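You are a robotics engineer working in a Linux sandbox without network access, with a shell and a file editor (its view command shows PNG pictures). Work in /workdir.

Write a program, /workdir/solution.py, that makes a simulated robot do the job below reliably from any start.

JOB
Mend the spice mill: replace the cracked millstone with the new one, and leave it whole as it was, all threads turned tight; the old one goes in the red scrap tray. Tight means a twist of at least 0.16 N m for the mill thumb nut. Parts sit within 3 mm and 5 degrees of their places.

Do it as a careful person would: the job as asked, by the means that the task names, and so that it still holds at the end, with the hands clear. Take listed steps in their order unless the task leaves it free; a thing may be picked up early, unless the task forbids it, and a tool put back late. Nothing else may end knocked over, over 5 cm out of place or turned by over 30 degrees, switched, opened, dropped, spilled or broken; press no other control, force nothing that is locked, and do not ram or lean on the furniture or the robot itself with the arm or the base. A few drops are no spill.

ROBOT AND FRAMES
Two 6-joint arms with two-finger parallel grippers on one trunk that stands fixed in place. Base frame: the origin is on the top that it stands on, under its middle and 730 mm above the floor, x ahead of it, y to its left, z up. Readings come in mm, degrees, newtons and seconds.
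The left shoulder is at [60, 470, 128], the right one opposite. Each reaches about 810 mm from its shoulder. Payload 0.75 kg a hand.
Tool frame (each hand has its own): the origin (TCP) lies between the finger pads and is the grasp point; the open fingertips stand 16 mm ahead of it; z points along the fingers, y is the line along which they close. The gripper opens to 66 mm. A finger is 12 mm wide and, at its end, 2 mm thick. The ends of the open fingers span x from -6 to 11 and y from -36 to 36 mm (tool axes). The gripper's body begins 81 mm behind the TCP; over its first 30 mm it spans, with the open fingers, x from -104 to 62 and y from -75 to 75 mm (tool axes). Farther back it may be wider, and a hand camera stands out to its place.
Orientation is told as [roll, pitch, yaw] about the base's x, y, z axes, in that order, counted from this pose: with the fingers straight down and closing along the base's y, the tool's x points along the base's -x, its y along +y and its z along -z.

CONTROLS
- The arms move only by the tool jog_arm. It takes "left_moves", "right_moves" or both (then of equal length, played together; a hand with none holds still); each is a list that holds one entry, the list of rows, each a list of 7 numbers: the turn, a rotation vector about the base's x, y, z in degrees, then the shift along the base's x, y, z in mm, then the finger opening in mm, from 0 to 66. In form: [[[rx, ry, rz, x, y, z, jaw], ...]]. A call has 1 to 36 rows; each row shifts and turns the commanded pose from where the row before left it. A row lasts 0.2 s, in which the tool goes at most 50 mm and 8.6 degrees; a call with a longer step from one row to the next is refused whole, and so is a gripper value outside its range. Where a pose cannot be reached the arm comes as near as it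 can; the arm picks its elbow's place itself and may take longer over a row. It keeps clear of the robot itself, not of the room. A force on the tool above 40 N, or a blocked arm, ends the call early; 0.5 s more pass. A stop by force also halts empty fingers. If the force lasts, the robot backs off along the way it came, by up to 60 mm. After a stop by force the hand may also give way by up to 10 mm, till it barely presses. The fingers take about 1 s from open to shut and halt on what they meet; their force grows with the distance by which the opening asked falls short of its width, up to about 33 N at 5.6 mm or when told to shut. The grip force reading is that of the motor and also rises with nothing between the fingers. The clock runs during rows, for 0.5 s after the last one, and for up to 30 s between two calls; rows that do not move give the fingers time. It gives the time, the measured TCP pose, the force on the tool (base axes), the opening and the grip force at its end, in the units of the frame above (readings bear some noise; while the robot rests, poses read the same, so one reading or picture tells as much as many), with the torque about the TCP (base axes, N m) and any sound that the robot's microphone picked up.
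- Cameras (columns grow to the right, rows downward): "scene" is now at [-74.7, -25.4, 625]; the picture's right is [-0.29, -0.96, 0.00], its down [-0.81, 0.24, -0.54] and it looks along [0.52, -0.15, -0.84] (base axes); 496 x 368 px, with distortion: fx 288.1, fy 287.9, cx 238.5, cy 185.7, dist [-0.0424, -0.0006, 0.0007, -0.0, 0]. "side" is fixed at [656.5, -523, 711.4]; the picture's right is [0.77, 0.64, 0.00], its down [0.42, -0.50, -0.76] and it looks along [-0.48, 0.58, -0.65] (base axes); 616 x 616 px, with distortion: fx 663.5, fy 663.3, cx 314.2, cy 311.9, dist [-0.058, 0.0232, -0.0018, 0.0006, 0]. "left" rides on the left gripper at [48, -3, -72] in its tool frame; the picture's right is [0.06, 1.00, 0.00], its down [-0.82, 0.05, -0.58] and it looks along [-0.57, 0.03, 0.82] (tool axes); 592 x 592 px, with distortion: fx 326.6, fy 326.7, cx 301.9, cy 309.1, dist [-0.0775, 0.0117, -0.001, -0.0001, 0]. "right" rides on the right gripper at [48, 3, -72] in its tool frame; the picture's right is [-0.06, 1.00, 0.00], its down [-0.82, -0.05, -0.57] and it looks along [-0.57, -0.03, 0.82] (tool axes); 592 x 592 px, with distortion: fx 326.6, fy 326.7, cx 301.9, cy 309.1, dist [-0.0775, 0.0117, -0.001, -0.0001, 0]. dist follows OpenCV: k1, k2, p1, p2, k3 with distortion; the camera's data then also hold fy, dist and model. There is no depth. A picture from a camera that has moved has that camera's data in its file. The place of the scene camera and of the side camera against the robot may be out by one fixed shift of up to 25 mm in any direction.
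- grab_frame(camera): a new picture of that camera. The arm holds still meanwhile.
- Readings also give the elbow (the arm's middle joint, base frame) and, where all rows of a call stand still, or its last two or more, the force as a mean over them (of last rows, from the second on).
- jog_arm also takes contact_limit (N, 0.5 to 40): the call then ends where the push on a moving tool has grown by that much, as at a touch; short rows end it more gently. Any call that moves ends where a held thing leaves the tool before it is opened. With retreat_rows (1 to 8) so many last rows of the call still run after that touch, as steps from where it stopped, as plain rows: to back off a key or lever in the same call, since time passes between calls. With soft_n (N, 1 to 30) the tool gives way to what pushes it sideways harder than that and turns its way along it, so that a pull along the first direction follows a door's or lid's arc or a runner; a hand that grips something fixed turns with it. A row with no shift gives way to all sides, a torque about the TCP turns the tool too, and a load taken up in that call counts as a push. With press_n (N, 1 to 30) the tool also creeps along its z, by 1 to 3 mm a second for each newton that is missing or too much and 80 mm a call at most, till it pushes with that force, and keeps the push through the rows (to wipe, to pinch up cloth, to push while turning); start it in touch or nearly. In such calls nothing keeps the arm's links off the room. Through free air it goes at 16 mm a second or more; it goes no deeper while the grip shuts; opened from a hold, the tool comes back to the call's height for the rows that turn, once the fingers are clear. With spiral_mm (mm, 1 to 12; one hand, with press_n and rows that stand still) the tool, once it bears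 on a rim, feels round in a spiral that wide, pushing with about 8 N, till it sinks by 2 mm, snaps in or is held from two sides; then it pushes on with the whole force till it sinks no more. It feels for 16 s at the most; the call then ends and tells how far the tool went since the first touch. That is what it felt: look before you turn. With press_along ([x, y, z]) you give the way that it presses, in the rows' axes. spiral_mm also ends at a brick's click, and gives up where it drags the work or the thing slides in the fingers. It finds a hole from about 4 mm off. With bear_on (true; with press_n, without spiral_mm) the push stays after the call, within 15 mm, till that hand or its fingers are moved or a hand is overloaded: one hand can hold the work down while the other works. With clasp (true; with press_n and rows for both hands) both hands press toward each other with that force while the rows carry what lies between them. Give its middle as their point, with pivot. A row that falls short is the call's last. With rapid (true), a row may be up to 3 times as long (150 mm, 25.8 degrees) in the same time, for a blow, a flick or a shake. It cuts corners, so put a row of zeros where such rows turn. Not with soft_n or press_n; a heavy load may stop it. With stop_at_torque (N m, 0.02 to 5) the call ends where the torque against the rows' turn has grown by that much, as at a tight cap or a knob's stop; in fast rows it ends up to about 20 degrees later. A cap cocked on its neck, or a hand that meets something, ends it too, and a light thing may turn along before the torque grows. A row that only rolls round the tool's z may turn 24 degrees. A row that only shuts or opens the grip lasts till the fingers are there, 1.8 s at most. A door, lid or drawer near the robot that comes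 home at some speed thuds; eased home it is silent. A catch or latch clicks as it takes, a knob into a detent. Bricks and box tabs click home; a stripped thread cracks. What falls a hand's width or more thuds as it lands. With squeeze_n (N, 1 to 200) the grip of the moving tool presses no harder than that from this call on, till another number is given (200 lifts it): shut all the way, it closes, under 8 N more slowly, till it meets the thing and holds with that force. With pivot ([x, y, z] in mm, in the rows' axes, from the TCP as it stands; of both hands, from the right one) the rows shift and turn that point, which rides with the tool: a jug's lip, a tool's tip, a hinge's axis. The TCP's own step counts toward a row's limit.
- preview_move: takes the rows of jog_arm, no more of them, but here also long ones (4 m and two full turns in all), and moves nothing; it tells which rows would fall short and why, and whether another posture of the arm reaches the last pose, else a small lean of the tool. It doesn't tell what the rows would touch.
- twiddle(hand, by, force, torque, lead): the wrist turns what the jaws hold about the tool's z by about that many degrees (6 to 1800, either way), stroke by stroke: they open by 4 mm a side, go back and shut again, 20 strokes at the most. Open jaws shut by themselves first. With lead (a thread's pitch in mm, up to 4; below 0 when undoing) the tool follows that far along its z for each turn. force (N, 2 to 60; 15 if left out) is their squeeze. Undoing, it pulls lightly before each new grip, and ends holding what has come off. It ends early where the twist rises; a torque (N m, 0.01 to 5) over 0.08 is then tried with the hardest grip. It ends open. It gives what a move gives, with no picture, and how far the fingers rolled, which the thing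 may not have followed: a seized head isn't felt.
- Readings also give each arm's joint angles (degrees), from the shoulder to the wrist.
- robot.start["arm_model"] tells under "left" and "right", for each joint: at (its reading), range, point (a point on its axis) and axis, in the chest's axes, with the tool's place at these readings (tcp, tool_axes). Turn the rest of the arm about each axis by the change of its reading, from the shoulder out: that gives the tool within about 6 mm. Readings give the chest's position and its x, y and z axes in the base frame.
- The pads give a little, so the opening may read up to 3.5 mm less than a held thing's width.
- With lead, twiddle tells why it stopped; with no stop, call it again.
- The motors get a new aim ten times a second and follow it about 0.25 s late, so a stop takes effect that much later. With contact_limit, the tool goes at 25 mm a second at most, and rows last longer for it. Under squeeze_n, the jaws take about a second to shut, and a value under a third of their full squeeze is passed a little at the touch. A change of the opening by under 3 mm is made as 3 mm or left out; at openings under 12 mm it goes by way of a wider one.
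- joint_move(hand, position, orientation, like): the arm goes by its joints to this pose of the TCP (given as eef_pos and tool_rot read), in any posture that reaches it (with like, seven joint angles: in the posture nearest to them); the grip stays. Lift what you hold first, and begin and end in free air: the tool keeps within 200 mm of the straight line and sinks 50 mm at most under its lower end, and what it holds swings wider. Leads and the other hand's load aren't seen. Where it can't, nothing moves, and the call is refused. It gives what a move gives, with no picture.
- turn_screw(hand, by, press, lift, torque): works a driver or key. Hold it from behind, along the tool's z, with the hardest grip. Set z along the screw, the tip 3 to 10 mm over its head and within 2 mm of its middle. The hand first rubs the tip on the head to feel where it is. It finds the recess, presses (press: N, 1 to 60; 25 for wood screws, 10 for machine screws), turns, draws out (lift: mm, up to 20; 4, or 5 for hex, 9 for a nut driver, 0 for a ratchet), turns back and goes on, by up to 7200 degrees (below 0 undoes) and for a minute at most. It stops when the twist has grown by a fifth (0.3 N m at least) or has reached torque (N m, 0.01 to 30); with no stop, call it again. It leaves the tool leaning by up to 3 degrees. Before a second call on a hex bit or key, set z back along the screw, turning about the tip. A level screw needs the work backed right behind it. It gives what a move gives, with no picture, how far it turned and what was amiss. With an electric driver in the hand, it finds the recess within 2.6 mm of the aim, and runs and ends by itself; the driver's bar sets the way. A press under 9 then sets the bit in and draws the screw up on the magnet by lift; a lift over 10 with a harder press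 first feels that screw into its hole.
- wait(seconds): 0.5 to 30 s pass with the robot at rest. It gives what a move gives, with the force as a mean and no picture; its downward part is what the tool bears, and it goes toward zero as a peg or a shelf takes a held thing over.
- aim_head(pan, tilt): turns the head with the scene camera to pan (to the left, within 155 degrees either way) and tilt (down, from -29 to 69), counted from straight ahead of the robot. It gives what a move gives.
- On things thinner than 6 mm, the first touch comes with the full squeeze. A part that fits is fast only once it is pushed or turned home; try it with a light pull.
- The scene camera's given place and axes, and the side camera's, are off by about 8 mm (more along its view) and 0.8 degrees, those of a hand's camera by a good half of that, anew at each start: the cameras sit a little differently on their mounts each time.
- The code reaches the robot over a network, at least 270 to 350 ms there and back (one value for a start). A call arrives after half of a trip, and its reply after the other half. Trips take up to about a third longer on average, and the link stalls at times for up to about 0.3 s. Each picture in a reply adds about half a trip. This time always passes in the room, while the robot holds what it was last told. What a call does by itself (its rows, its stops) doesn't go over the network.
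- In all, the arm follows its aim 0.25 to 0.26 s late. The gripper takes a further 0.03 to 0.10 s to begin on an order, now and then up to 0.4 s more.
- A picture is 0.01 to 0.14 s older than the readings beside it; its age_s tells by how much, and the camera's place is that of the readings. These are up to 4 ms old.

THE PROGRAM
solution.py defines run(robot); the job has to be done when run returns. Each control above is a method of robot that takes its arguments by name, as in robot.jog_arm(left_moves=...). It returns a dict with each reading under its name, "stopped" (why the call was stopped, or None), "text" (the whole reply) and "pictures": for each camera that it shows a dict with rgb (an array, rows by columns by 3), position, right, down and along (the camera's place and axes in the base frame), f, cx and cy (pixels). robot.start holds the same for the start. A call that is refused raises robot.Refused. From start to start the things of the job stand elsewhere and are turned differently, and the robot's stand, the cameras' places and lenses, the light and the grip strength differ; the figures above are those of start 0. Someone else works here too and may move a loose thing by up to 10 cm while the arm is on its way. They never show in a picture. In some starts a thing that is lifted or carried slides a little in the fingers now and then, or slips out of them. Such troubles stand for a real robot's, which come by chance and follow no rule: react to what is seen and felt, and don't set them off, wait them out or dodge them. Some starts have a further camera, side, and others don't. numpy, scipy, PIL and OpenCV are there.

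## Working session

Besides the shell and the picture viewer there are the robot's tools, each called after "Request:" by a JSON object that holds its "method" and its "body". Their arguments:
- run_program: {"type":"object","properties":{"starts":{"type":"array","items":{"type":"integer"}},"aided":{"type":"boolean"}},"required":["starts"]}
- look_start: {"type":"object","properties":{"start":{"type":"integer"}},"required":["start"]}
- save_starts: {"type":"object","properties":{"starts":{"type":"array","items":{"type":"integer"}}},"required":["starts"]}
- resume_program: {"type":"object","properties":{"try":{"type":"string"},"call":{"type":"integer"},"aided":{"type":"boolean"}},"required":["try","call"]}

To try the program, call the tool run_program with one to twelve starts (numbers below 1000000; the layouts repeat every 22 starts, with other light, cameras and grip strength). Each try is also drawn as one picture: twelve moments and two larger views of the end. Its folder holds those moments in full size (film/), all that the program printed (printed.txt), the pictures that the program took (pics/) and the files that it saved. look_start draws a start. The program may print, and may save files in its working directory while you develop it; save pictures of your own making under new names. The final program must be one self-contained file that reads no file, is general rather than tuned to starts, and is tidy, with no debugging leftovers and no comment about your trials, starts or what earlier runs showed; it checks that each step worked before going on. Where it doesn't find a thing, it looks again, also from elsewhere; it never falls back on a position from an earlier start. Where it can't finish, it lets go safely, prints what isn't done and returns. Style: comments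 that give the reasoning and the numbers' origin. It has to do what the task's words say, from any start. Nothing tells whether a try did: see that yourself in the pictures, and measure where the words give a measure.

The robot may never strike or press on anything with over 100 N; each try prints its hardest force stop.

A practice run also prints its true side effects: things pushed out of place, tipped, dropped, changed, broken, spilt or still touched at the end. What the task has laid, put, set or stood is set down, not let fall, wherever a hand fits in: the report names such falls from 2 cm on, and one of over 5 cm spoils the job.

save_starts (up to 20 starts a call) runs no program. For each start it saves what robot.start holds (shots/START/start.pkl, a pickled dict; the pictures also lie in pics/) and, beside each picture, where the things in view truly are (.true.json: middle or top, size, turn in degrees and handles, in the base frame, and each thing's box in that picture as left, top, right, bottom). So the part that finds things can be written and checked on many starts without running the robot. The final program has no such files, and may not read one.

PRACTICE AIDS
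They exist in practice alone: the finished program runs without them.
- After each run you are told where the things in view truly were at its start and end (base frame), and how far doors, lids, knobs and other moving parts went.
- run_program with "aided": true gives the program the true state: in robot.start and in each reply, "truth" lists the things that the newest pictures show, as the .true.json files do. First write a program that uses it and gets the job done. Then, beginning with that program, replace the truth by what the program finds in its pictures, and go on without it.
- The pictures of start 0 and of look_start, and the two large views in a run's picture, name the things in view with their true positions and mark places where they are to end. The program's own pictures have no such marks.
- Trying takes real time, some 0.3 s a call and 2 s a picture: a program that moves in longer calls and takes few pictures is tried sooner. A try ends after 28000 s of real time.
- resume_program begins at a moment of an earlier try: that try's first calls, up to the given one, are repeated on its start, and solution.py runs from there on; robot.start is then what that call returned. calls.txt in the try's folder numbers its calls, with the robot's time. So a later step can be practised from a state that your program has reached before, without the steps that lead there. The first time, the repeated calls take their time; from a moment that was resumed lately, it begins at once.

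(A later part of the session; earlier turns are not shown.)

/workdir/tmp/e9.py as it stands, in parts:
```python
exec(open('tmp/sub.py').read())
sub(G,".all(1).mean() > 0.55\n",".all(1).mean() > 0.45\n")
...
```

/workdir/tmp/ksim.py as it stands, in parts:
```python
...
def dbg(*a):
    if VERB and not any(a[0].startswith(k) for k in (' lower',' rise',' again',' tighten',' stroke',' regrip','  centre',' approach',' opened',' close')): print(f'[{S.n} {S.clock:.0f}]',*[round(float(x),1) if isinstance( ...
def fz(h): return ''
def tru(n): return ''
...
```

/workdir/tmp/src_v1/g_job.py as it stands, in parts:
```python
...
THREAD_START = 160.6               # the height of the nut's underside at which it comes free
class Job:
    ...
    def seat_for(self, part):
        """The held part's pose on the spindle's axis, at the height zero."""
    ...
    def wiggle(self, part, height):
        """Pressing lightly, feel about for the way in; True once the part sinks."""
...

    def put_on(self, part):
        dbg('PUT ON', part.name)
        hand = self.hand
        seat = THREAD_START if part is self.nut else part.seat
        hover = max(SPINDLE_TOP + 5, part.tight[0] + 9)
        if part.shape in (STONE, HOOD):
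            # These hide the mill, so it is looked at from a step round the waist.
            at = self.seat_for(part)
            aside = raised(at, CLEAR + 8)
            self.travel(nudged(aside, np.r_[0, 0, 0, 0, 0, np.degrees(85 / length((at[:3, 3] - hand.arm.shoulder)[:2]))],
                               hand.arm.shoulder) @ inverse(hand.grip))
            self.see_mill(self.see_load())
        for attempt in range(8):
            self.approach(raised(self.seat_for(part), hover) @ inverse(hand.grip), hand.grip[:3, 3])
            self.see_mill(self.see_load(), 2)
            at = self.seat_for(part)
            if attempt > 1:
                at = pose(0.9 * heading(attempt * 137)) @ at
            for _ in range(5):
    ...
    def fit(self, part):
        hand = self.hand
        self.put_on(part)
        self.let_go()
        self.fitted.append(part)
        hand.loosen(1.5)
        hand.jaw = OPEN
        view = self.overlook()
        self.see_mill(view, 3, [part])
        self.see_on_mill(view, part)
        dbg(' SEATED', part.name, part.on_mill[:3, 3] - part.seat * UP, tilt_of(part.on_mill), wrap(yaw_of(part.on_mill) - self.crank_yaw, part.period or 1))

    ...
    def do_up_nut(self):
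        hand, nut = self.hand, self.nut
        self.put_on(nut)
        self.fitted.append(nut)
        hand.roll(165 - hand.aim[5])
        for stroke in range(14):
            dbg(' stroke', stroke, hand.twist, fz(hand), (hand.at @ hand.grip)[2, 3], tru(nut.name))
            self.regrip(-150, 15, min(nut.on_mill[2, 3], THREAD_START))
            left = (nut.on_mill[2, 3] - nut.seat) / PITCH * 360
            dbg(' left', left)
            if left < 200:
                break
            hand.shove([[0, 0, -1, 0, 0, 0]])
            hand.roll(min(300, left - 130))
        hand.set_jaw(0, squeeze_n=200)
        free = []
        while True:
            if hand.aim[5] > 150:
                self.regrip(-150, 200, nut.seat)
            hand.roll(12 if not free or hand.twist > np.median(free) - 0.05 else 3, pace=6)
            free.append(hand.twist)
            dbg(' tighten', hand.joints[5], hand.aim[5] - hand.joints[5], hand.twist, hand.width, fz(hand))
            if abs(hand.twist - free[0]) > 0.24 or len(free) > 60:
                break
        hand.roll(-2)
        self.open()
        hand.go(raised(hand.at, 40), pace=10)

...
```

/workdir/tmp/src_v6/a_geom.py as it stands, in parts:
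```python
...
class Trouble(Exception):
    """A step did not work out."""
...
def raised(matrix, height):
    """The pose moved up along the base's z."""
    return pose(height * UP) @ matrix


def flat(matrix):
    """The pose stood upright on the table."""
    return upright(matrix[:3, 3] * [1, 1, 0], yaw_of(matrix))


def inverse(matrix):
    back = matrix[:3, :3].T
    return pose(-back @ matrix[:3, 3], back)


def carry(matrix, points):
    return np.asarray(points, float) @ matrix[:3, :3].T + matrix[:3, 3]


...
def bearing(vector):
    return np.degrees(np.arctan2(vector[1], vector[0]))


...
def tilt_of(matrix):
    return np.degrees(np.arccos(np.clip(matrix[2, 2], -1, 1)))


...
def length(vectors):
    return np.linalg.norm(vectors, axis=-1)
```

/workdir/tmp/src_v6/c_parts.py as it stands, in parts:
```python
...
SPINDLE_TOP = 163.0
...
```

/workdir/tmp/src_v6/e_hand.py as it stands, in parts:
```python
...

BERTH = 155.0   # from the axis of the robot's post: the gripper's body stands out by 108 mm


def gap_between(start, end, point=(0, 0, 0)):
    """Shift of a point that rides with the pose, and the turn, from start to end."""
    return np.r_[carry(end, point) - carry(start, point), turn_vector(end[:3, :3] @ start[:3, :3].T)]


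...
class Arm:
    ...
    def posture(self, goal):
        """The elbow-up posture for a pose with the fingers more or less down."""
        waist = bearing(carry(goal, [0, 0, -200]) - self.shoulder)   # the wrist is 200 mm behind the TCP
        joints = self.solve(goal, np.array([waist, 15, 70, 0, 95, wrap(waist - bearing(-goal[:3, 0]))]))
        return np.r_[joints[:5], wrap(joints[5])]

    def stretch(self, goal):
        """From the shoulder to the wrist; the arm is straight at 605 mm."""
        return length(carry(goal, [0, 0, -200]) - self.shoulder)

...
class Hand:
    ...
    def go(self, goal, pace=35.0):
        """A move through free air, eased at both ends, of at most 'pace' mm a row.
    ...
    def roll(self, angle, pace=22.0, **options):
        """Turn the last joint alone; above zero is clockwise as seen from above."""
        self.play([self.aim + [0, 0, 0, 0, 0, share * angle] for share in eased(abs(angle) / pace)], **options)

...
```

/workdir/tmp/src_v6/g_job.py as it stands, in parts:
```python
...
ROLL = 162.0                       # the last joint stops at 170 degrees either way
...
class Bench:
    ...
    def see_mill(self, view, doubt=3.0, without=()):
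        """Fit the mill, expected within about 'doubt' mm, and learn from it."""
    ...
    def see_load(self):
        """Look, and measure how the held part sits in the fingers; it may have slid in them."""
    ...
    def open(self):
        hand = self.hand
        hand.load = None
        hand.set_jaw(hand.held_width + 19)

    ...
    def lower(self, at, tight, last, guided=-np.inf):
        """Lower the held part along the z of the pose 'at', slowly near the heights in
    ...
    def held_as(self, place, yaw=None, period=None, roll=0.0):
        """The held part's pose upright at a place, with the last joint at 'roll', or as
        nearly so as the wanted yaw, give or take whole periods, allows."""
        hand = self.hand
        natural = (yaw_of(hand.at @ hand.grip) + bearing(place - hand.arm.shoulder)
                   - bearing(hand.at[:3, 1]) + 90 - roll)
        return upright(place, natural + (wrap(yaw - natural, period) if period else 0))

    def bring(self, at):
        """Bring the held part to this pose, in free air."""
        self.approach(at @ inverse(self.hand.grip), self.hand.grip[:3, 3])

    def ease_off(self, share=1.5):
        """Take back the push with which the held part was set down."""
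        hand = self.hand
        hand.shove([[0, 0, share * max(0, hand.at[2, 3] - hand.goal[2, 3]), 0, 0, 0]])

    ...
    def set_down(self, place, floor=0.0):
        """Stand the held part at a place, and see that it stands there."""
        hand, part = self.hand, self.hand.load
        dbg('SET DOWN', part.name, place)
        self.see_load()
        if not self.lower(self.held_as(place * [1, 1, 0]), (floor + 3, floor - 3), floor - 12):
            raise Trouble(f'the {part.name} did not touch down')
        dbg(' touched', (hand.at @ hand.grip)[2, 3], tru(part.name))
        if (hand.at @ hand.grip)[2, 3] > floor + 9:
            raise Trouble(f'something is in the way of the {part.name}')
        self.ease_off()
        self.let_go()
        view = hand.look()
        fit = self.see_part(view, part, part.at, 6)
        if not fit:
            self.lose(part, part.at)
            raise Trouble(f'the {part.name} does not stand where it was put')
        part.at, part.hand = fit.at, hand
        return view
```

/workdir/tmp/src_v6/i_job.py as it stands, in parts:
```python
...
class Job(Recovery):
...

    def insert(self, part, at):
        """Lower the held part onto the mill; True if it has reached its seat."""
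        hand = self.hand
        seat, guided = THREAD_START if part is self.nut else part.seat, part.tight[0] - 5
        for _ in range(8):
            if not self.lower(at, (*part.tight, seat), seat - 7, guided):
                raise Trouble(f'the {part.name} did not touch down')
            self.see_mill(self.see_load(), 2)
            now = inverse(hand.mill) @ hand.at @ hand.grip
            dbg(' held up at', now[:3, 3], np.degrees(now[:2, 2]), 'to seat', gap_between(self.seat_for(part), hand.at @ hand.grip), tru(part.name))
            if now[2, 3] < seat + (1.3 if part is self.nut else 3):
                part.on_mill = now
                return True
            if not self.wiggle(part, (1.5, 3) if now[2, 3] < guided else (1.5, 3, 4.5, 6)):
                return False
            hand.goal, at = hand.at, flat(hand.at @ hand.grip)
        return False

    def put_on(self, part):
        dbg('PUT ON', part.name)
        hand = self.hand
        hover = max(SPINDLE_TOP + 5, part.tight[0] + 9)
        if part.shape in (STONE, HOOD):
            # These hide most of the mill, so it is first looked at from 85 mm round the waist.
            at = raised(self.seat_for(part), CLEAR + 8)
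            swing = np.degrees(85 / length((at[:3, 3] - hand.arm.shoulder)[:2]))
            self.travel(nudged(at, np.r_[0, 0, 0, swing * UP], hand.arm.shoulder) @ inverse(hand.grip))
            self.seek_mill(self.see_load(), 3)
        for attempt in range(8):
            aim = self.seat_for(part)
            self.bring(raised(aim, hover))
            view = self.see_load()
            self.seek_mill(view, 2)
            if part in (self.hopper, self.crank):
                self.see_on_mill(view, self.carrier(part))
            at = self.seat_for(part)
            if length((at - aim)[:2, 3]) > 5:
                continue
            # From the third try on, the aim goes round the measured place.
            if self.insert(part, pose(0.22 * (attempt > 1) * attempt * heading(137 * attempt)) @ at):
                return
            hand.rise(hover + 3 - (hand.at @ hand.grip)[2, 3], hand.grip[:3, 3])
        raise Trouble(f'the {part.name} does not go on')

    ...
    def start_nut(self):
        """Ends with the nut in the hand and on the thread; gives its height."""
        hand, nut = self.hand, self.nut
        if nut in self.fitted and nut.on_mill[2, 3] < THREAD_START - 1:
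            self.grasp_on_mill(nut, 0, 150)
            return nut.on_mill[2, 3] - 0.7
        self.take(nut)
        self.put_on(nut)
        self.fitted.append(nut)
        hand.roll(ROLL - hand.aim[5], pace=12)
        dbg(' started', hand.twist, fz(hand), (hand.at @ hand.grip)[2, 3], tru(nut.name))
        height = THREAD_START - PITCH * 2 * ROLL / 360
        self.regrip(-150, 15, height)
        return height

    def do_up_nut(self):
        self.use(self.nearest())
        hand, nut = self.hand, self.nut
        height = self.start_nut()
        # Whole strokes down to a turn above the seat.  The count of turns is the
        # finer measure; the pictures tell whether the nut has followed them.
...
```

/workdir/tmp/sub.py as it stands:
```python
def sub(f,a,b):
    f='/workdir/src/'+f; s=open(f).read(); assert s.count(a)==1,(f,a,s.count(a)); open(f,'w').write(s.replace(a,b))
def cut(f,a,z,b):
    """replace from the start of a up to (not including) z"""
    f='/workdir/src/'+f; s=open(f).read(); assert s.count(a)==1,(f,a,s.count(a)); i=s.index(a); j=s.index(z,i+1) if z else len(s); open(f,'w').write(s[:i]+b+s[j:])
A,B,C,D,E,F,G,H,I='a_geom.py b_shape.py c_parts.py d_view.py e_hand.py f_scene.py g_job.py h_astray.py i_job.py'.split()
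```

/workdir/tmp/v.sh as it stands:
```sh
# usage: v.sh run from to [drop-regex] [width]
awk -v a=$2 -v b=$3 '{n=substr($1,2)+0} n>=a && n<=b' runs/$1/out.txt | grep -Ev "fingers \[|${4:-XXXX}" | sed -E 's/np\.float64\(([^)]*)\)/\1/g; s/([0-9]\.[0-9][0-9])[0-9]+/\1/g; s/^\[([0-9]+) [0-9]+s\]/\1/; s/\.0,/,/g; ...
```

```bash
cd /workdir; sh tmp/v.sh 027_start39 0 690 XXX 130 | grep -E " load | close " | head -60; sed -n 683,690p runs/027_start39/calls.txt | cut -c1-330; ls runs/027_start39/film
```

```text
33 close nut [.4 .4 -1.7 -.1 .5 -.1] 28.8 32.7
43 close nut [-.4 1.2 -1.7 0 .3 0] 29.2 12.8
49 close nut [.7 -.7 -2.3 -.7 0 -.1] 29.2 12.3
55 close nut [-.3 1.2 .4 0 .2 -.1] 29.3 11.9
60 close nut [.1 .9 .7 -.3 .3 .6] 29.2 12.5
65 close nut [-.3 1.3 -.7 -.2 .1 .5] 29.3 12.4
70 close nut [-.3 1.2 -1.7 -.2 .1 .5] 29.3 12.9
79 close nut [.3 -1.3 -2.6 -.5 0 .2] 29.3 16.3
85 load nut [-.8 -1.1 .2 -1.4 1.3 0] .9 72 [.7 -.2 18.3] [-.2 .9] 1
94 load nut [0 .2 -.2 .1 .4 0] .8 71 [.6 -.1 18.5] [-.4 .5] 1
126 close mill crank [.3 .7 -1.3 0 0 .1] 25.9 33.1
133 load crank [.6 .5 -.7 -.7 .3 -.1] .85 172 [2 .3 18.9] [-4.7 -1.1] 1
142 load crank [.2 .1 -.2 -.3 -.4 0] .85 173 [1.8 .1 19.2] [-4.7 -.6] 1
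173 close mill hopper [.2 .1 -1.2 .2 .4 .4] 57.4 13.0
185 load hopper [.2 .9 -.5 .9 -.3 -.4] .67 215 [3.5 -.2 36.2] [-4.1 .5] 15
192 load hopper [-.1 0 0 0 .2 .9] .73 215 [3.6 -.2 36.3] [-4.3 .4] 1
224 close mill hood [-.2 -1.5 -2.4 -.1 .2 .2] 46.1 33.2
241 load hood [-.2 -.2 .2 .6 -.1 -3.2] .76 291 [10.8 -.1 69.8] [-9.3 .1] 1
248 load hood [.2 .1 -.2 0 0 -3] .81 290 [10.6 -.1 70] [-9.3 .1] 1
290 close drive sleeve [-.3 .3 -1.3 .2 0 .1] 18.9 32.8
302 load sleeve [.3 -1.3 -.5 -.6 -.2 .7] .81 185 [7.7 0 53.9] [-9 0] 1
309 load sleeve [0 .1 .4 -.2 0 .3] .73 186 [7.7 0 53.4] [-8.9 0] 1
346 close cracked millstone [-.2 .2 -1.2 .1 0 0] 25.4 32.7
361 load millstone [-.2 -.5 -.2 .2 .1 1.3] .87 294 [5.1 .1 38.8] [-4.7 -.1] 1
369 load millstone [.1 -.1 .1 0 -.2 -.1] .82 297 [5.1 0 38.7] [-4.7 .1] 1
370 load millstone [0 0 0 0 0 0] .82 297 [5.1 0 38.7] [-4.6 .1] 1
409 close new millstone [-.6 .3 -1.3 .2 0 0] 25.0 33.3
414 load millstone [0 0 .1 .1 0 .1] .85 283 [6 -.1 38.3] [-9.8 .1] 1
417 load millstone [.1 0 -.1 0 -.1 .1] .84 283 [5.9 0 38.5] [-9.8 0] 1
423 load millstone [0 .1 0 .1 0 .1] .84 283 [6.1 0 38.4] [-9.9 0] 1
454 load millstone [-.1 .2 0 .4 .1 .9] .85 281 [6.2 0 38.3] [-10.4 0] 1
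481 close drive sleeve [-.6 -.3 .1 -.3 .4 -.1] 18.9 33.1
486 load sleeve [.1 -.7 .1 -.4 -.1 -.3] .68 185 [9.3 .4 54.4] [-9.8 -.5] 25
493 load sleeve [-.1 -.1 -.2 0 .2 .3] .78 185 [9.2 .3 54.5] [-9.8 -.4] 1
507 load sleeve [.9 -5.4 .3 -6.9 -1.1 .7] .83 185 [3.8 .1 55.2] [-2.8 -.1] 1
520 load sleeve [0 0 0 0 -.1 .4] .82 185 [3.7 .1 55.3] [-2.8 -.2] 1
548 load sleeve [-.7 1 .6 .7 .7 -.1] .72 184 [4.8 -.4 54.6] [-3.6 .3] 1
576 close mill hood [.6 .1 -.4 -.3 -.1 -.1] 46.1 32.8
581 load hood [.7 .1 -.1 0 -.8 2.6] .84 293 [12.7 .3 71.8] [-9.3 -.2] 1
584 load hood [-.4 -.1 .1 .1 .3 -3.8] .72 293 [12.8 .6 71.6] [-9.2 -.5] 1
590 load hood [.2 0 -.1 -.1 -.3 -5.7] .73 292 [12.8 .4 71.7] [-9.2 -.3] 1
622 load hood [0 -.3 0 -.3 -.1 0] .74 294 [13.1 .2 71.7] [-9.5 -.2] 1
647 close mill hopper [0 .4 -.5 -.1 -.2 .2] 57.4 16.4
652 load hopper [-.5 -.3 -.3 .1 0 .8] .74 216 [5.2 .1 36.6] [-5 -.2] 1
659 load hopper [0 .1 0 .1 -.2 -12.1] .7 216 [5 .1 36.6] [-4.9 0] 15
685 load hopper [0 -.5 .3 -.5 -.1 -.2] .66 215 [5.5 -.1 36.2] [-5.3 .2] 15
687 load hopper [1.1 4.9 -6.4 9.9 -1.8 11.9] .3 158 [1.2 -.2 43.1] [4.8 -1.1] 15
683 1161.1 s jog_arm
684 1162.2 s jog_arm
685 1162.4 s grab_frame
686 1171.6 s jog_arm
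687 1171.9 s grab_frame
688 1179.3 s jog_arm
689 1180.9 s jog_arm
690 1181.9 s jog_arm
00_0s.png
01_94s.png
02_203s.png
03_376s.png
04_665s.png
05_925s.png
06_1142s.png
07_1506s.png
08_1921s.png
09_2357s.png
10_2729s.png
11_2909s.png
```

View /workdir/runs/027_start39/film.png

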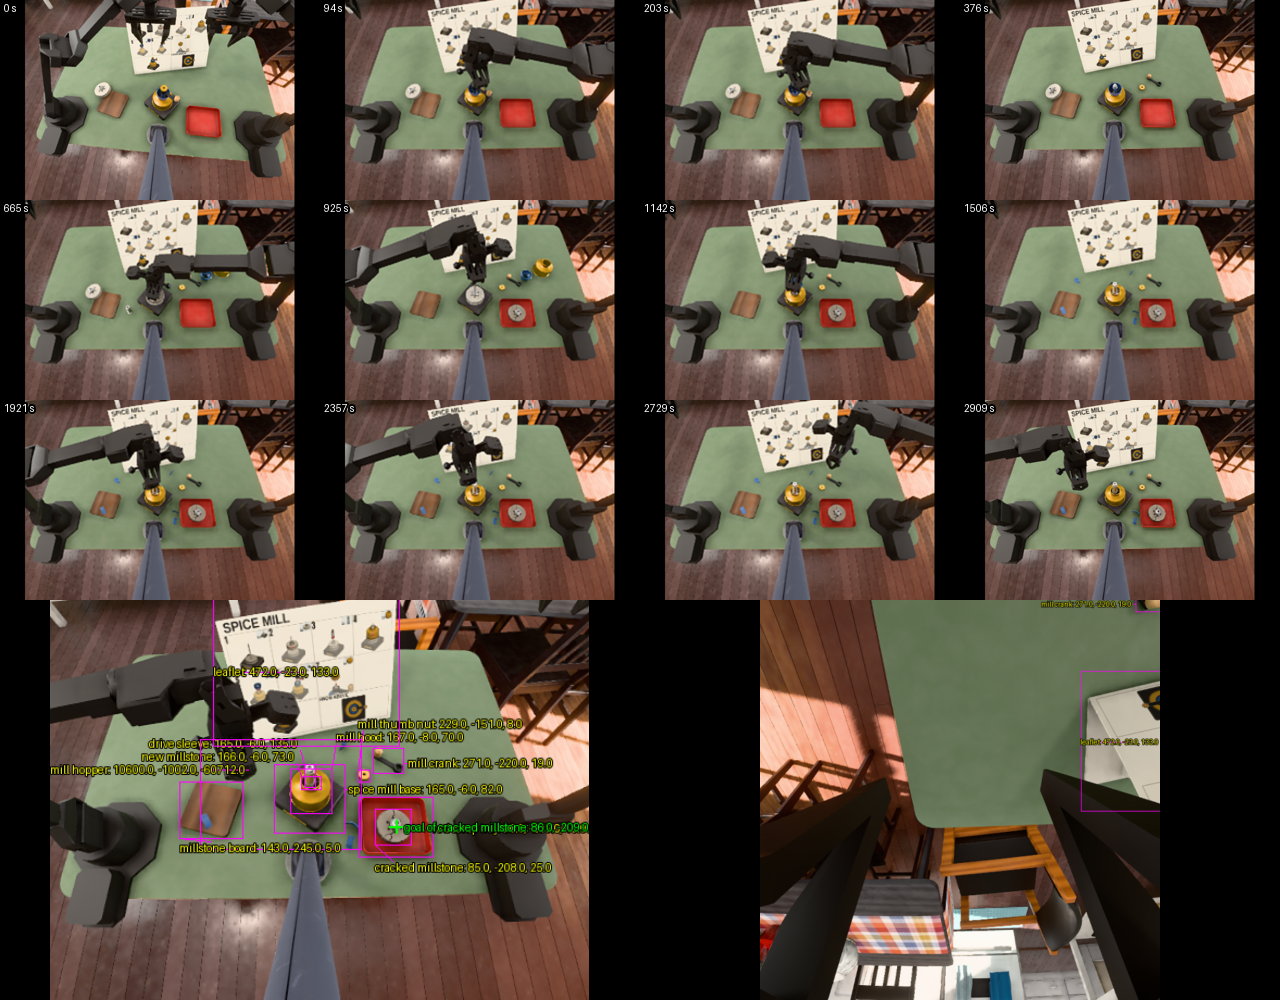

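```bash
cd /workdir/tmp; cat > t8.py <<'E'
import glob,re
def sq(l): return re.sub(r' +',' ',l.split('s]',1)[1]).replace('[ ','[').replace(' ]',']')
for d in sorted(glob.glob('/workdir/runs/02[1-9]*/out.txt')):
    T=open(d).read().split('\n')
    for i in [i for i,l in enumerate(T) if 'PUT ON mill thumb nut' in l]:
        seg=[]
        for l in T[i+1:]:
            seg.append(l)
            if 'regrip' in l or 'TROUBLE' in l: break
        low=[l for l in seg if ' lower' in l or ' again' in l]
        hu=[sq(l).split(' to seat')[0][11:] for l in seg if 'held up' in l]
        ld=[re.findall(r'\[[^\]]*\]',sq(l))[2] for l in seg if ' load' in l]
        print(d.split('/')[-2][:3]+d.split('/')[-2][9:],hu,ld,'w',sum('wiggle' in l for l in seg),[sq(l)[:40] for l in seg if 'started' in l],re.findall(r'\[[^\]]*\]',sq(seg[-1]))[-1:] )
E
python3 t8.py | sed "s/'//g"; for r in ../runs/02[57]*/out.txt; do awk '/SET DOWN/{p=$5" "$6} /touched/{printf "%s:%s  ",substr(p,1,6),$4}' $r; echo; done
```

```text
0210 [ [-0.5 -0. 160.2] [-0.9 0.2]] [[-0.5 0.2], [-1.1 -0.7]] w 0 [ started -0.01 [0 0 2] 159.01 T[176,-84,] [[-0.5 0. 159.1]]
0211 [ [-0.8 -0.8 160.] [2. 0.1]] [[-2.3 -0.2], [-4.3 -0.7]] w 0 [ started -0.04 [0 0 4] 158.19 T[148,66,1] [[-0.6 -0.6 159.]]
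02111 [] [[-3. -0.5]] w 0 [] []
02111 [] [[-2.8 -2.]] w 0 [] []
02111 [ [-0.2 -0.3 160.9] [0.9 1.6]] [[-2.5 -3.1], [-3.4 -3.5]] w 0 [ started -0.01 [1 1 0] 163.16 T[180,-3,1] []
02112 [ [-1.4 -0.4 160.3] [-1.2 -1.]] [[-3.6 -0.3], [-5.3 -0.3]] w 0 [ started -0.07 [3 6 6] 158.46 T[237,-46,] [[-1.9 -0.6 159.5]]
02114 [ [0.3 0.5 161.5] [2.3 6.2]] [[-1.8 1.2], [-8.5 -0.2]] w 0 [ started -0.02 [-1 0 5] 159.97 T[133,26,] [[0.5 0.6 159.4]]
0212 [ [1. 0.7 160.4] [-0. 1.]] [[-0.9 0.8], [-2. 1.]] w 0 [ started -0.02 [0 5 -1] 157.64 T[151,31,] [[0.8 1. 159.1]]
0213 [ [-0.8 1.1 165.3] [2.5 0.5],  [-0. -1.1 163.5] [-2.8 4.8],  [-0.7 1.6 160.3] [0.7 1.4]] [[-0.1 0.2], [0.1 -2.2], [-4.4 -0.9], [-5.7 -1.7]] w 5 [ started -0.02 [0 4 10] 151.77 T[170,-6,] [[-0.1 1.8 159.]]
0217 [ [0.3 -0.8 159.6] [-1. -0.7]] [[-1.9 0.5], [-3.6 0.5]] w 0 [ started -0.04 [1 -2 -1] 157.8 T[190,-61] [[0.7 -0.7 158.9]]
0219 [ [-0. 0.2 160.2] [-1.6 -0.2]] [[-0.4 -0.9], [-1.3 -2.4]] w 0 [ started -0.02 [1 2 7] 158.01 T[153,-41,] [[0.2 0.3 159.6]]
02515 [ [0.5 -1.1 160.2] [-1.5 -1.4]] [[-3.3 -0.2], [-5. 1.2]] w 0 [ started -0.04 [2 2 2] 157.64 T[184,-27,] [[0.6 -1.1 159.7]]
02516 [ [0.2 -0.2 159.8] [-0.8 0.6]] [[-3. 0.1], [-3.9 -0.4]] w 0 [ started -0.06 [0 1 4] 158.07 T[146,-33,] [[0.2 -0.4 158.7]]
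02517 [ [1.3 0.9 159.8] [-0.6 0.6]] [[-3.5 0.4], [-3.9 -0.1]] w 0 [ started -0.08 [1 4 7] 158.36 T[165,-8,1] [[0.9 0.9 158.7]]
02518 [ [0.3 -1.5 159.8] [-0.4 -0.8]] [[-1.6 -0.2], [-2.9 -0.1]] w 0 [ started -0.02 [0 -6 4] 157.4 T[170,-82,] [[0.2 -1. 158.9]]
0253 [ [2. -1.5 163.2] [-3.3 1.],  [-0.2 0.8 161.] [1.2 0.9]] [[-1.1 -2.3], [-2.6 0.], [-3.5 -1.2]] w 1 [ started -0.08 [-3 5 8] 157.21 T[170,-5,] [[0.1 0.7 159.3]]
0258 [] [] w 0 [] []
0258 [ [0.2 -0.9 159.8] [-0.3 -1.6]] [[-1.9 -0.6], [-3.8 -0.3]] w 0 [ started -0.07 [-1 -3 5] 157.74 T[131,-1] [[-0.2 -0.8 158.2]]
02734 [ [0.9 -0.8 160.] [-1. -1.9]] [[-5.1 1.9], [-7.3 2.3]] w 0 [ started -0.05 [3 2 7] 157.39 ] [[0.4 -0.8 158.6]]
02735 [ [-0.1 0.3 161.1] [-5.5 0.2]] [[-0.9 -0.3], [-6.5 -0.1]] w 0 [ started 0.0 [2 2 4] 160.95 ] [[-0.3 0.3 159.8]]
02736 [ [0.3 -0.2 159.8] [1.2 -0.]] [[-3. -0.6], [-4. -0.2]] w 0 [ started -0.06 [1 -3 3] 157.96 ] [[0.5 0.1 158.7]]
02737 [ [0.3 0.4 160.2] [-0.9 0.]] [[-2.4 0.6], [-3.8 0.7]] w 0 [ started -0.04 [1 1 4] 159.04 ] [[0.1 0.3 158.8]]
02738 [ [0.1 -1.2 159.5] [-0.5 -1.9]] [[-2.5 0.2], [-5. 0.7]] w 0 [ started -0.06 [2 0 5] 157.65 ] [[-0.2 -0.9 158.2]]
02740 [ [1.1 -0.6 160.4] [-0.9 0.7]] [[-5.4 -0.4], [-6.5 -0.8]] w 0 [ started -0.03 [0 2 5] 157.29 ] [[0.8 -0.4 159.3]]
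02741 [ [-0.3 -0.9 162.4] [0.7 -0.1],  [0.9 2.4 160.1] [0.2 1.6]] [[-0.7 0.2], [-0.7 -0.6], [-1.3 -0.4]] w 4 [ started -0.05 [0 -3 3] 158.15 ] [[1.1 2.8 159.1]]
02742 [ [0. 2. 161.8] [3.4 6.]] [[-2.7 0.3], [-9. -2.3]] w 0 [ started -0.0 [0 1 -1] 162.75 ] []
02743 [ [-1. -0.2 162.7] [0.1 0.1],  [1.3 -0.1 160.] [1.1 -0.1]] [[-1.9 -0.5], [-2.1 -0.7], [-2.4 -1.]] w 4 [ started -0.03 [0 -1 4] 157.2 ] [[1.2 0.1 159.]]
02744 [ [0.6 0.3 160.1] [-2. 0.4]] [[-1. 0.7], [-2.4 -0.9]] w 0 [ started -0.0 [1 0 4] 158.71 ] [[0.4 0.4 158.8]]
02745 [ [0.5 -0.6 159.8] [0.6 0.1]] [[-0.8 -0.4], [-1.5 -0.2]] w 0 [ started -0.03 [-1 2 2] 158.21 ] [[0.4 -0.5 159.]]
mill t:-1.87  mill c:-0.93  mill h:-0.08  mill h:0.51  drive :-0.52  cracke:3.4  
mill t:-1.78  
mill t:-1.98  mill c:-0.49  mill h:0.42  mill h:0.56  drive :-0.96  cracke:5.05  
mill t:-0.53  mill c:-0.01  mill h:1.33  mill h:-1.03  drive :-0.36  cracke:2.85  
mill t:-0.95  mill c:-0.66  mill h:-0.99  mill h:-0.99  drive :0.33  cracke:3.9  
mill t:-1.65  mill c:-1.48  mill h:-0.51  mill h:-1.12  drive :-0.97  cracke:3.63  
mill t:-2.49  mill c:-1.78  mill h:0.38  mill h:1.46  drive :-0.98  cracke:3.27  
mill t:-0.0  mill c:1.08  mill h:-0.74  mill h:0.59  drive :0.37  cracke:2.96  
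mill t:0.82  mill c:-0.15  mill h:-0.86  mill h:-2.12  drive :-3.11  cracke:3.64  
mill t:-0.46  mill c:0.39  mill h:-0.28  mill h:1.23  drive :0.11  cracke:3.98  
mill t:-1.93  mill c:-1.07  mill h:0.38  mill h:0.58  drive :0.23  cracke:4.02  
mill t:-0.89  mill c:0.24  mill h:0.07  mill h:-0.36  drive :-0.54  cracke:4.07  
mill t:0.19  mill c:-0.44  mill h:-0.83  mill h:-0.81  drive :0.2  cracke:3.33  
mill t:-2.32  mill c:-0.87  mill h:0.09  mill h:0.58  drive :0.75  cracke:8.33  
mill t:-0.62  mill c:-1.31  mill h:0.71  mill h:1.2  drive :0.92  cracke:3.66  
mill t:-2.4  mill c:0.27  mill h:-1.05  mill h:0.62  drive :-0.3  cracke:3.57  
mill t:-1.84  mill c:-0.7  mill h:0.14  mill h:-0.66  drive :-0.66  cracke:4.18  
mill t:-2.77  mill c:-1.58  mill h:-1.46  mill h:-1.07  drive :-0.37  cracke:3.37  
mill t:-2.03  mill c:-2.26  mill h:0.39  mill h:0.68  drive :-0.62  cracke:2.61  
mill t:-2.68  mill c:-0.25  mill h:-0.02  mill h:0.93  drive :-0.05  cracke:2.97  
mill t:0.1  mill c:1.04  mill h:0.71  mill h:-2.4  drive :1.45  cracke:4.1  
mill t:-1.24  mill c:-0.39  mill h:-0.85  mill h:-0.5  drive :-0.28  cracke:3.89  
mill t:-0.9  mill c:-1.78  mill h:-0.25  mill h:-0.95  drive :-1.67  cracke:2.57  
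mill t:-1.4  mill c:-1.01  mill h:-0.17  mill h:-1.58  drive :-0.25  cracke:3.4  
```

```bash
cd /workdir; python3 tmp/fr.py -s 590 -c 3 027_start42:744,756,761; python3 tmp/fr.py 2>/dev/null; cat tmp/fr.py | head -20
```

```text
# usage: fr.py [-s size] [-c cols] run:call run:call ...   (the picture taken at or last before that call)
import sys, pickle, cv2, numpy as np
sys.path.insert(0,'/workdir/tmp')
from mont import mont
a=sys.argv[1:]; size=440; cols=3
while a[0].startswith('-'):
    if a[0]=='-s': size=int(a[1])
    if a[0]=='-c': cols=int(a[1])
    a=a[2:]
ims=[]; cache={}
for x in a:
    run,ns=x.split(':')
    if run not in cache: cache[run]=pickle.load(open(f'/workdir/runs/{run}/log.pkl','rb'))
    L=cache[run]
    for n in ns.split(','):
        n=min(int(n),len(L)-1)
        while L[n][0]!='grab_frame': n-=1
        cam=L[n][1]['camera']; im=cv2.imdecode(L[n][2]['pictures'][cam]['rgb'],cv2.IMREAD_UNCHANGED)[...,:3]
        if cam in('left','right'): im=im[::-1,::-1]
        im=np.ascontiguousarray(im); cv2.putText(im,f'{run}:{n} {cam}',(4,20),0,0.7,(255,255,0),2); ims.append(im)
```

View /workdir/tmp/m.png

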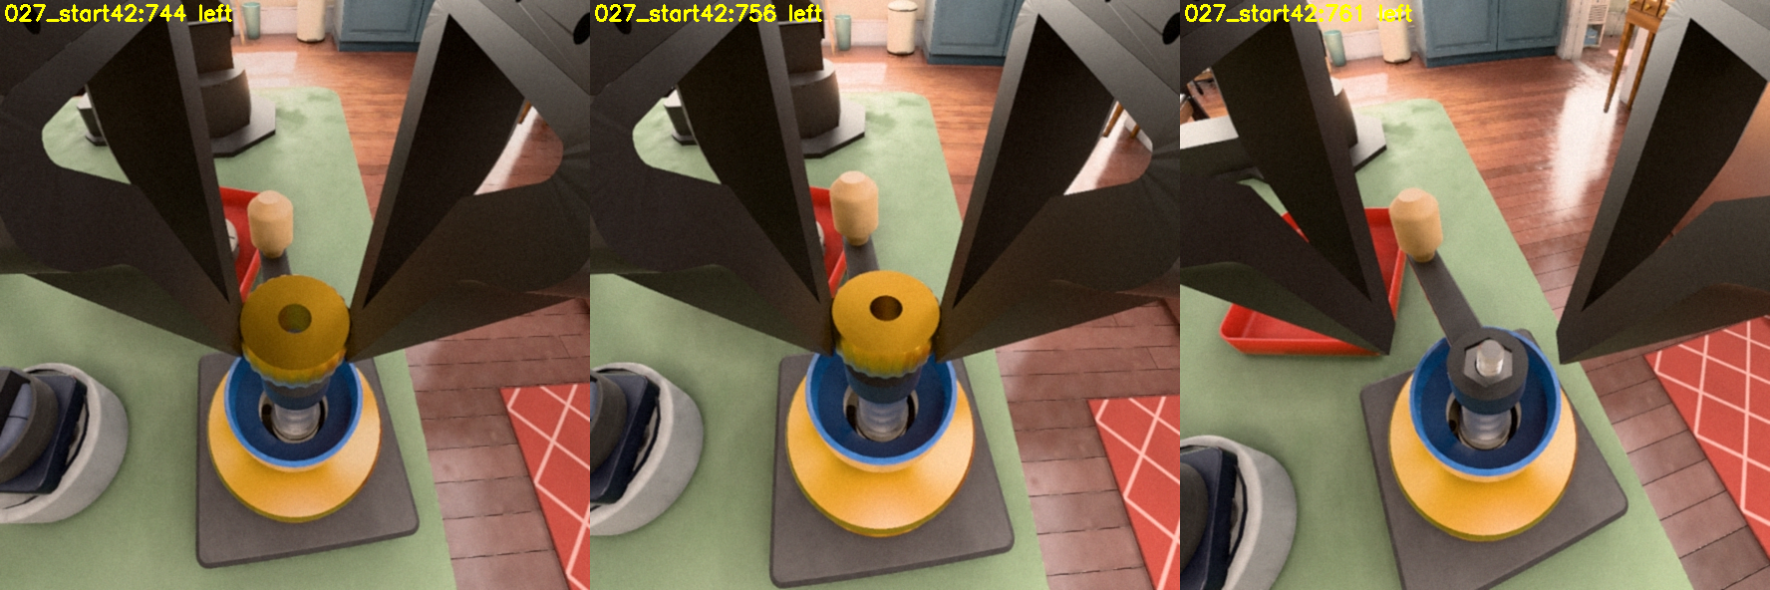

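```bash
cd /workdir; for r in 027_start41 027_start43 027_start35; do echo == $r; awk '/PUT ON mill thumb nut/{f=1} /regrip/{if(f)exit} f' runs/$r/out.txt | sed -E 's/^\[([0-9]+) [0-9]+s\]/\1/; s/ +/ /g' | cut -c1-130; done
```

```text
== 027_start41
739 PUT ON mill thumb nut
746 approach [-1.5 -0.5 0.1 -0.1 -0.1 0.3]
747 load mill thumb nut [ 0.2 -1.6 1.8 -3.2 -1.3 0.1] 0.93 72 [ 1. -0.1 20. ] [-0.7 0.2] 1
747 mill [-0.6 0.1 0.8 0.1 -0.1 -0.1] 0.8 602 
748 lower 167.0 [ 0. 2.7 -0.1 0.4 -0.3 -0. ] [-2 5 -3] 7.96
749 lower 165.5 [ 0.6 0.8 0.3 0.3 -0.1 -0.1] [ 0 3 -2] 7.61
750 lower 164.0 [ 0.9 -1.5 -0.6 -0.2 -0.2 -0.1] [-1 -1 1] 5.3
751 lower 162.5 [ 0.8 -1.2 0.3 -0.2 -0.1 0.1] [ 0 -3 8] 4.71
752 load mill thumb nut [-0.2 0.1 -0.3 0. 0.9 -0.1] 0.94 72 [ 0.9 0.1 20.3] [-0.7 -0.6] 1
752 mill [-0.3 0.1 0.2 0.2 0. -0. ] 0.83 587 
752 held up at [ -0.3 -0.9 162.4] [ 0.7 -0.1] to seat [ 0.1 -0.9 162.4 -0.2 0.6 0.2] 
753 wiggle 1.5 [ 1.1 -1.4 0.3 -0.4 -0.2 0.4] [0 0 4] 0.09
754 wiggle 3 [ 1.1 -1.3 0.3 -0.4 -0.2 0.6] [-1 0 4] 0.09
755 wiggle 4.5 [ 0.7 -1.3 0.3 -0. -0. 0.4] [ 0 -1 9] 0.02
756 wiggle 6 [ 0.4 0.3 -2.3 0.7 0.1 0.5] [-1 0 6] -2.58
757 lower 158.34 [ 0. -0.3 1.4 -0.1 0.5 0. ] [-1 0 7] 5.76
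758 lower 156.84 [ 0.1 -0.4 2.9 -0.4 0.4 0.2] [0 1 9] 3.62
759 again 156.84 [ 0.1 -0.5 2.8 -0.9 -0.1 -0.1] [ 1 -1 10] 2.38
760 again 156.84 [ 0.1 -0.6 2.5 -1. -0.3 -0. ] [ 0 -3 4] 2.08
761 again 156.84 [ 0.1 -0.6 2.5 -1. -0.3 -0. ] [ 1 -6 7] 1.43
762 again 156.84 [ 0.1 -0.6 2.5 -1. -0.3 -0. ] [ 2 -6 10] 0.78
763 load mill thumb nut [ 0.2 2.7 0.9 -0.6 -0.2 -0. ] 0.93 71 [-1.8 0.1 19.4] [-1.3 -0.4] 2
763 mill [-0. 0.4 0.3 -0.3 -0.1 0.4] 0.82 589 
763 held up at [ 0.9 2.4 160.1] [0.2 1.6] to seat [ -0.2 2.6 160.1 -1.5 -0.5 0.4] 
765 started -0.05 [ 0 -3 3] 158.15 
768 mill [-0.1 1. 0.1 -0.3 0. 0.4] 0.76 653 
768 part mill thumb nut [157.2 66.8 159.1] [-0.2 3. -0.4 -0.1 -0.1 -0.1] 0.95 73 
== 027_start43
763 PUT ON mill thumb nut
769 approach [-1.6 0.5 1.2 0.4 -0. 0.1]
770 load mill thumb nut [-0.1 -1.1 1. -2.2 -0.1 0.2] 0.96 72 [ 0.3 0.2 20.2] [-1.9 -0.5] 1
770 mill [-0.2 -0.7 0.2 0.4 -0.1 -0.3] 0.85 611 
771 lower 167.0 [-1.4 2. -0.5 0.2 -0.1 0.1] [-1 5 -2] 7.49
772 lower 165.5 [-0.6 0.1 -0.8 0.3 -0. 0.1] [-2 4 -1] 8.09
773 lower 164.0 [-0.3 -0.8 -0.9 0.1 -0.2 -0.3] [ 1 -1 0] 5.47
774 lower 162.5 [-0.3 -0.9 -0.3 0.1 -0.2 -0.4] [ 0 -2 0] 5.32
775 lower 161.0 [-0.3 -0.9 1.1 0.2 -0.3 0. ] [ 0 -1 5] 4.07
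776 lower 159.5 [-0.2 -0.9 2.6 0.1 -0.3 0. ] [ 0 -1 10] 2.03
777 load mill thumb nut [-0.1 -0.1 0.1 -0.3 0.1 0.1] 0.94 71 [ 0.4 0.2 20. ] [-2.1 -0.7] 1
777 mill [-0.1 -0.3 0. 0.3 -0. -0.2] 0.87 590 
777 held up at [ -1. -0.2 162.7] [0.1 0.1] to seat [ 0.1 -1. 162.7 -0.1 -0.1 0. ] 
778 wiggle 1.5 [-0. -1.3 2.7 -0.1 -0.5 0.2] [0 0 7] -0.46
779 wiggle 3 [ 0.1 -1.5 2.7 0.1 -0.4 0.3] [ 0 -1 10] -0.48
780 wiggle 4.5 [ 0.2 -1.7 2.8 0.2 -0.5 0.2] [ 1 -3 8] -0.29
781 wiggle 6 [ 0.4 -0.5 -0.6 0.7 -0.2 0.5] [ 0 -1 8] -3.76
782 lower 157.49 [-0. -0.1 1.4 0.1 0. -0.1] [-1 0 10] 3.77
783 lower 155.99 [ 0. -0.1 3. -0.2 -0. -0.1] [ 0 2 12] 1.54
784 again 155.99 [ 0. -0.2 2.9 -0.6 -0. -0.1] [ 0 0 12] 0.15
785 again 155.99 [ 0. -0.2 3. -0.8 -0.1 -0.1] [ 0 1 14] -1.31
786 again 155.99 [ 0. -0.2 3. -0.8 -0.1 -0.2] [ 0 -2 11] -1.83
787 again 155.99 [ 0. -0.2 3. -0.8 -0.1 -0.2] [ 1 -4 12] -2.43
788 load mill thumb nut [-0.2 1.8 0.8 -0.3 0.3 0. ] 0.97 70 [-1.5 0.2 19.3] [-2.4 -1. ] 1
788 mill [ 0.7 -1.1 -0. 0.2 0.2 0.1] 0.83 581 
788 held up at [ 1.3 -0.1 160. ] [ 1.1 -0.1] to seat [ 0.2 1.2 160. -1.1 0.2 0.3] 
790 started -0.03 [ 0 -1 4] 157.2 
793 mill [-0. 0.7 0. -0.4 0.1 -0.1] 0.67 667 
793 part mill thumb nut [225.3 28. 159. ] [ 0.1 1.2 -0.4 -1.1 0.5 0.3] 0.94 72 
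== 027_start35
737 PUT ON mill thumb nut
743 approach [-0.4 -0.8 0.7 -0.1 -0. -0. ]
744 load mill thumb nut [ 1.6 1. 2. 1.6 -3.4 0.6] 0.92 71 [ 0.8 -0. 20. ] [-0.9 -0.3] 1
744 mill [-0.2 0.1 -0.4 0.2 0.1 0.3] 0.81 513 
745 lower 167.0 [-1.4 -1.9 2.6 0. -0.4 0.1] [-2 -3 -3] 4.23
746 again 167.0 [-1. -1.4 1.6 -0. -0.3 0.1] [-4 -4 -2] 3.91
747 lower 165.5 [-0.2 -0.2 -0. -0.1 0.4 -0.1] [-3 -3 -3] 4.82
748 lower 164.0 [ 0.9 1.2 1.5 0.2 0.1 -0.2] [0 0 0] 0.18
749 lower 162.5 [ 1.2 1.9 0.5 0.2 0.1 -0.2] [1 1 2] 0.42
750 lower 161.0 [ 1.1 0.9 -0.2 -0. 0.3 -0.2] [0 0 7] 0.84
751 lower 159.5 [ 1.1 0.9 1.3 0. 0.2 -0.2] [3 3 9] -0.58
752 load mill thumb nut [-0.5 -0.2 0. 3.2 -4.7 -0.2] 0.97 71 [ 0.3 -0. 20. ] [-6.5 -0.1] 1
752 mill [ 0.9 0.4 -0.1 -0. 0.4 -0.4] 0.73 489 
752 held up at [ -0.1 0.3 161.1] [-5.5 0.2] to seat [ -0.3 0.2 161.1 3.2 -4.5 -0. ] 
754 started 0.0 [2 2 4] 160.95 
757 mill [-0.3 -0.2 0.3 0. -0.5 -1.7] 0.68 579 
757 part mill thumb nut [ 355.3 -105.4 159.8] [-0.4 0. 0.3 -0.1 -1. 0.1] 0.97 72 
```

```bash
cd /workdir; python3 - <<'E'
exec(open('tmp/sub.py').read())
cut(I,"    def insert(","    def put_on(",'''    def insert(self, part, at):
        """Lower the held part onto the mill; True if it has reached its seat.  The brittle
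        hopper sits loosely, so it is only brought level with its seat and not pressed onto it."""
        hand, brittle = self.hand, part is self.hopper
        seat, guided = THREAD_START if part is self.nut else part.seat, part.tight[0] - 5
        for _ in range(8):
            if not self.lower(at, (*part.tight, seat), seat + (1 if brittle else -7), guided) and not brittle:
                raise Trouble(f'the {part.name} did not touch down')
            self.see_mill(self.see_load(), 2)
            now = inverse(hand.mill) @ hand.at @ hand.grip
            dbg(' held up at', now[:3, 3], np.degrees(now[:2, 2]), 'to seat', gap_between(self.seat_for(part), hand.at @ hand.grip), tru(part.name))
            if now[2, 3] < seat + (1.3 if part is self.nut else 5.5 if brittle else 3):
                part.on_mill = now
                return True
            if not self.wiggle(part, (1.5, 3) if now[2, 3] < guided or brittle else (1.5, 3, 4.5, 6)):
                return False
            hand.goal, at = hand.at, flat(hand.at @ hand.grip)
        return False

''')
sub(I,"hover = max(SPINDLE_TOP + 5, part.tight[0] + 9)","hover = max(SPINDLE_TOP + 5, part.tight[0] + 13)")
sub(I,"""            aim = self.seat_for(part)
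            self.bring(raised(aim, hover))
""","""            self.bring(raised(self.seat_for(part), hover))
""")
sub(I,"""            at = self.seat_for(part)
            if length((at - aim)[:2, 3]) > 5:
                continue
""","""            # A large correction turns joints back, which upsets the hand; then it comes in anew.
            at = self.seat_for(part)
            change = gap_between(hand.goal, raised(at, hover) @ inverse(hand.grip), WRIST)
            dbg(' change', change)
            if length(change[:2]) > 5 + 2 * attempt:
                continue
""")
sub(I,"""        self.put_on(part)
        self.ease_off()
""","""        self.put_on(part)
        if part is not self.hopper:
            self.ease_off()
""")
sub(I,"""        self.fitted.append(nut)
        hand.roll(ROLL - hand.aim[5], pace=12)
        dbg(' started', hand.twist, fz(hand), (hand.at @ hand.grip)[2, 3], tru(nut.name))
""","""        hand.roll(ROLL - hand.aim[5], pace=12)
        self.see_mill(self.see_load(), 2)
        now = inverse(hand.mill) @ hand.at @ hand.grip
        dbg(' started', hand.twist, fz(hand), now[:3, 3], tilt_of(now), tru(nut.name))
        if now[2, 3] > THREAD_START + 0.4 or tilt_of(now) > 5:
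            # A cocked nut would fall when let go.  It is turned back, set down and taken squarely anew.
            hand.roll(-2 * ROLL)
            nut.lost = nut.awkward = True
            raise Trouble('the nut has not taken the thread')
        self.fitted.append(nut)
""")
sub(E,"BERTH = 155.0   # from the axis of the robot's post: the gripper's body stands out by 108 mm\n",
"""BERTH = 155.0          # from the axis of the robot's post: the gripper's body stands out by 108 mm
WRIST = (0, 0, -200)   # in the tool frame
""")
sub(E,"""bearing(carry(goal, [0, 0, -200]) - self.shoulder)   # the wrist is 200 mm behind the TCP""","bearing(carry(goal, WRIST) - self.shoulder)")
sub(E,"length(carry(goal, [0, 0, -200]) - self.shoulder)","length(carry(goal, WRIST) - self.shoulder)")
sub(G,"""        if not self.lower(self.held_as(place * [1, 1, 0]), (floor + 3, floor - 3), floor - 12):
            raise Trouble(f'the {part.name} did not touch down')
""","""        # The table's height is known to 2 mm, which is near enough to let the brittle hopper go unpressed.
        brittle = part is self.hopper
        if self.lower(self.held_as(place * [1, 1, 0]), (floor + 3, floor - 3), floor - (0.5 if brittle else 12)):
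            self.ease_off()
        elif not brittle:
            raise Trouble(f'the {part.name} did not touch down')
""")
sub(G,"""            raise Trouble(f'something is in the way of the {part.name}')
        self.ease_off()
""","""            raise Trouble(f'something is in the way of the {part.name}')
""")
E
sed -n '/def set_down(self/,$p' src/g_job.py; cd tmp; (timeout 200 python3 ksim.py all 50 -v > k50.txt 2>&1 &); timeout 200 python3 ksim.py all 73 -v > k73.txt 2>&1; head -12 k50.txt k73.txt | cut -c1-200
```

```text
    def set_down(self, place, floor=0.0):
        """Stand the held part at a place, and see that it stands there."""
        hand, part = self.hand, self.hand.load
        dbg('SET DOWN', part.name, place)
        self.see_load()
        # The table's height is known to 2 mm, which is near enough to let the brittle hopper go unpressed.
        brittle = part is self.hopper
        if self.lower(self.held_as(place * [1, 1, 0]), (floor + 3, floor - 3), floor - (0.5 if brittle else 12)):
            self.ease_off()
        elif not brittle:
            raise Trouble(f'the {part.name} did not touch down')
        dbg(' touched', (hand.at @ hand.grip)[2, 3], tru(part.name))
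        if (hand.at @ hand.grip)[2, 3] > floor + 9:
            raise Trouble(f'something is in the way of the {part.name}')
        self.let_go()
        view = hand.look()
        fit = self.see_part(view, part, part.at, 6)
        if not fit:
            self.lose(part, part.at)
            raise Trouble(f'the {part.name} does not stand where it was put')
        part.at, part.hand = fit.at, hand
        return view
==> k50.txt <==

==> k73.txt <==
mill [375.14 -92.69] 40.53910918599331 stone [ 117.87 -130.54] tray [502.28  98.38] leaf [146.93 250.85] 22.58347660040101
[4 8] USE right
[12 32]  state [  0.     0.     0.     0.     0.     0.     0.     0.     0.     0.     0.     0.   375.14 -92.69  40.54]
[17 43]  spot right [ 280. -205.    0.] 58.0 1311.7
[17 43] TAKE OFF mill thumb nut 0
Trouble: the fingers have met something
[27 61] TROUBLE the fingers have met something
[36 77]  spot right [ 280. -205.    0.] 58.0 1311.7
[36 77] TAKE OFF mill thumb nut 0
Trouble: the fingers have met something
[46 95] TROUBLE the fingers have met something
[55 112]  spot right [ 280. -205.    0.] 58.0 1311.7
```

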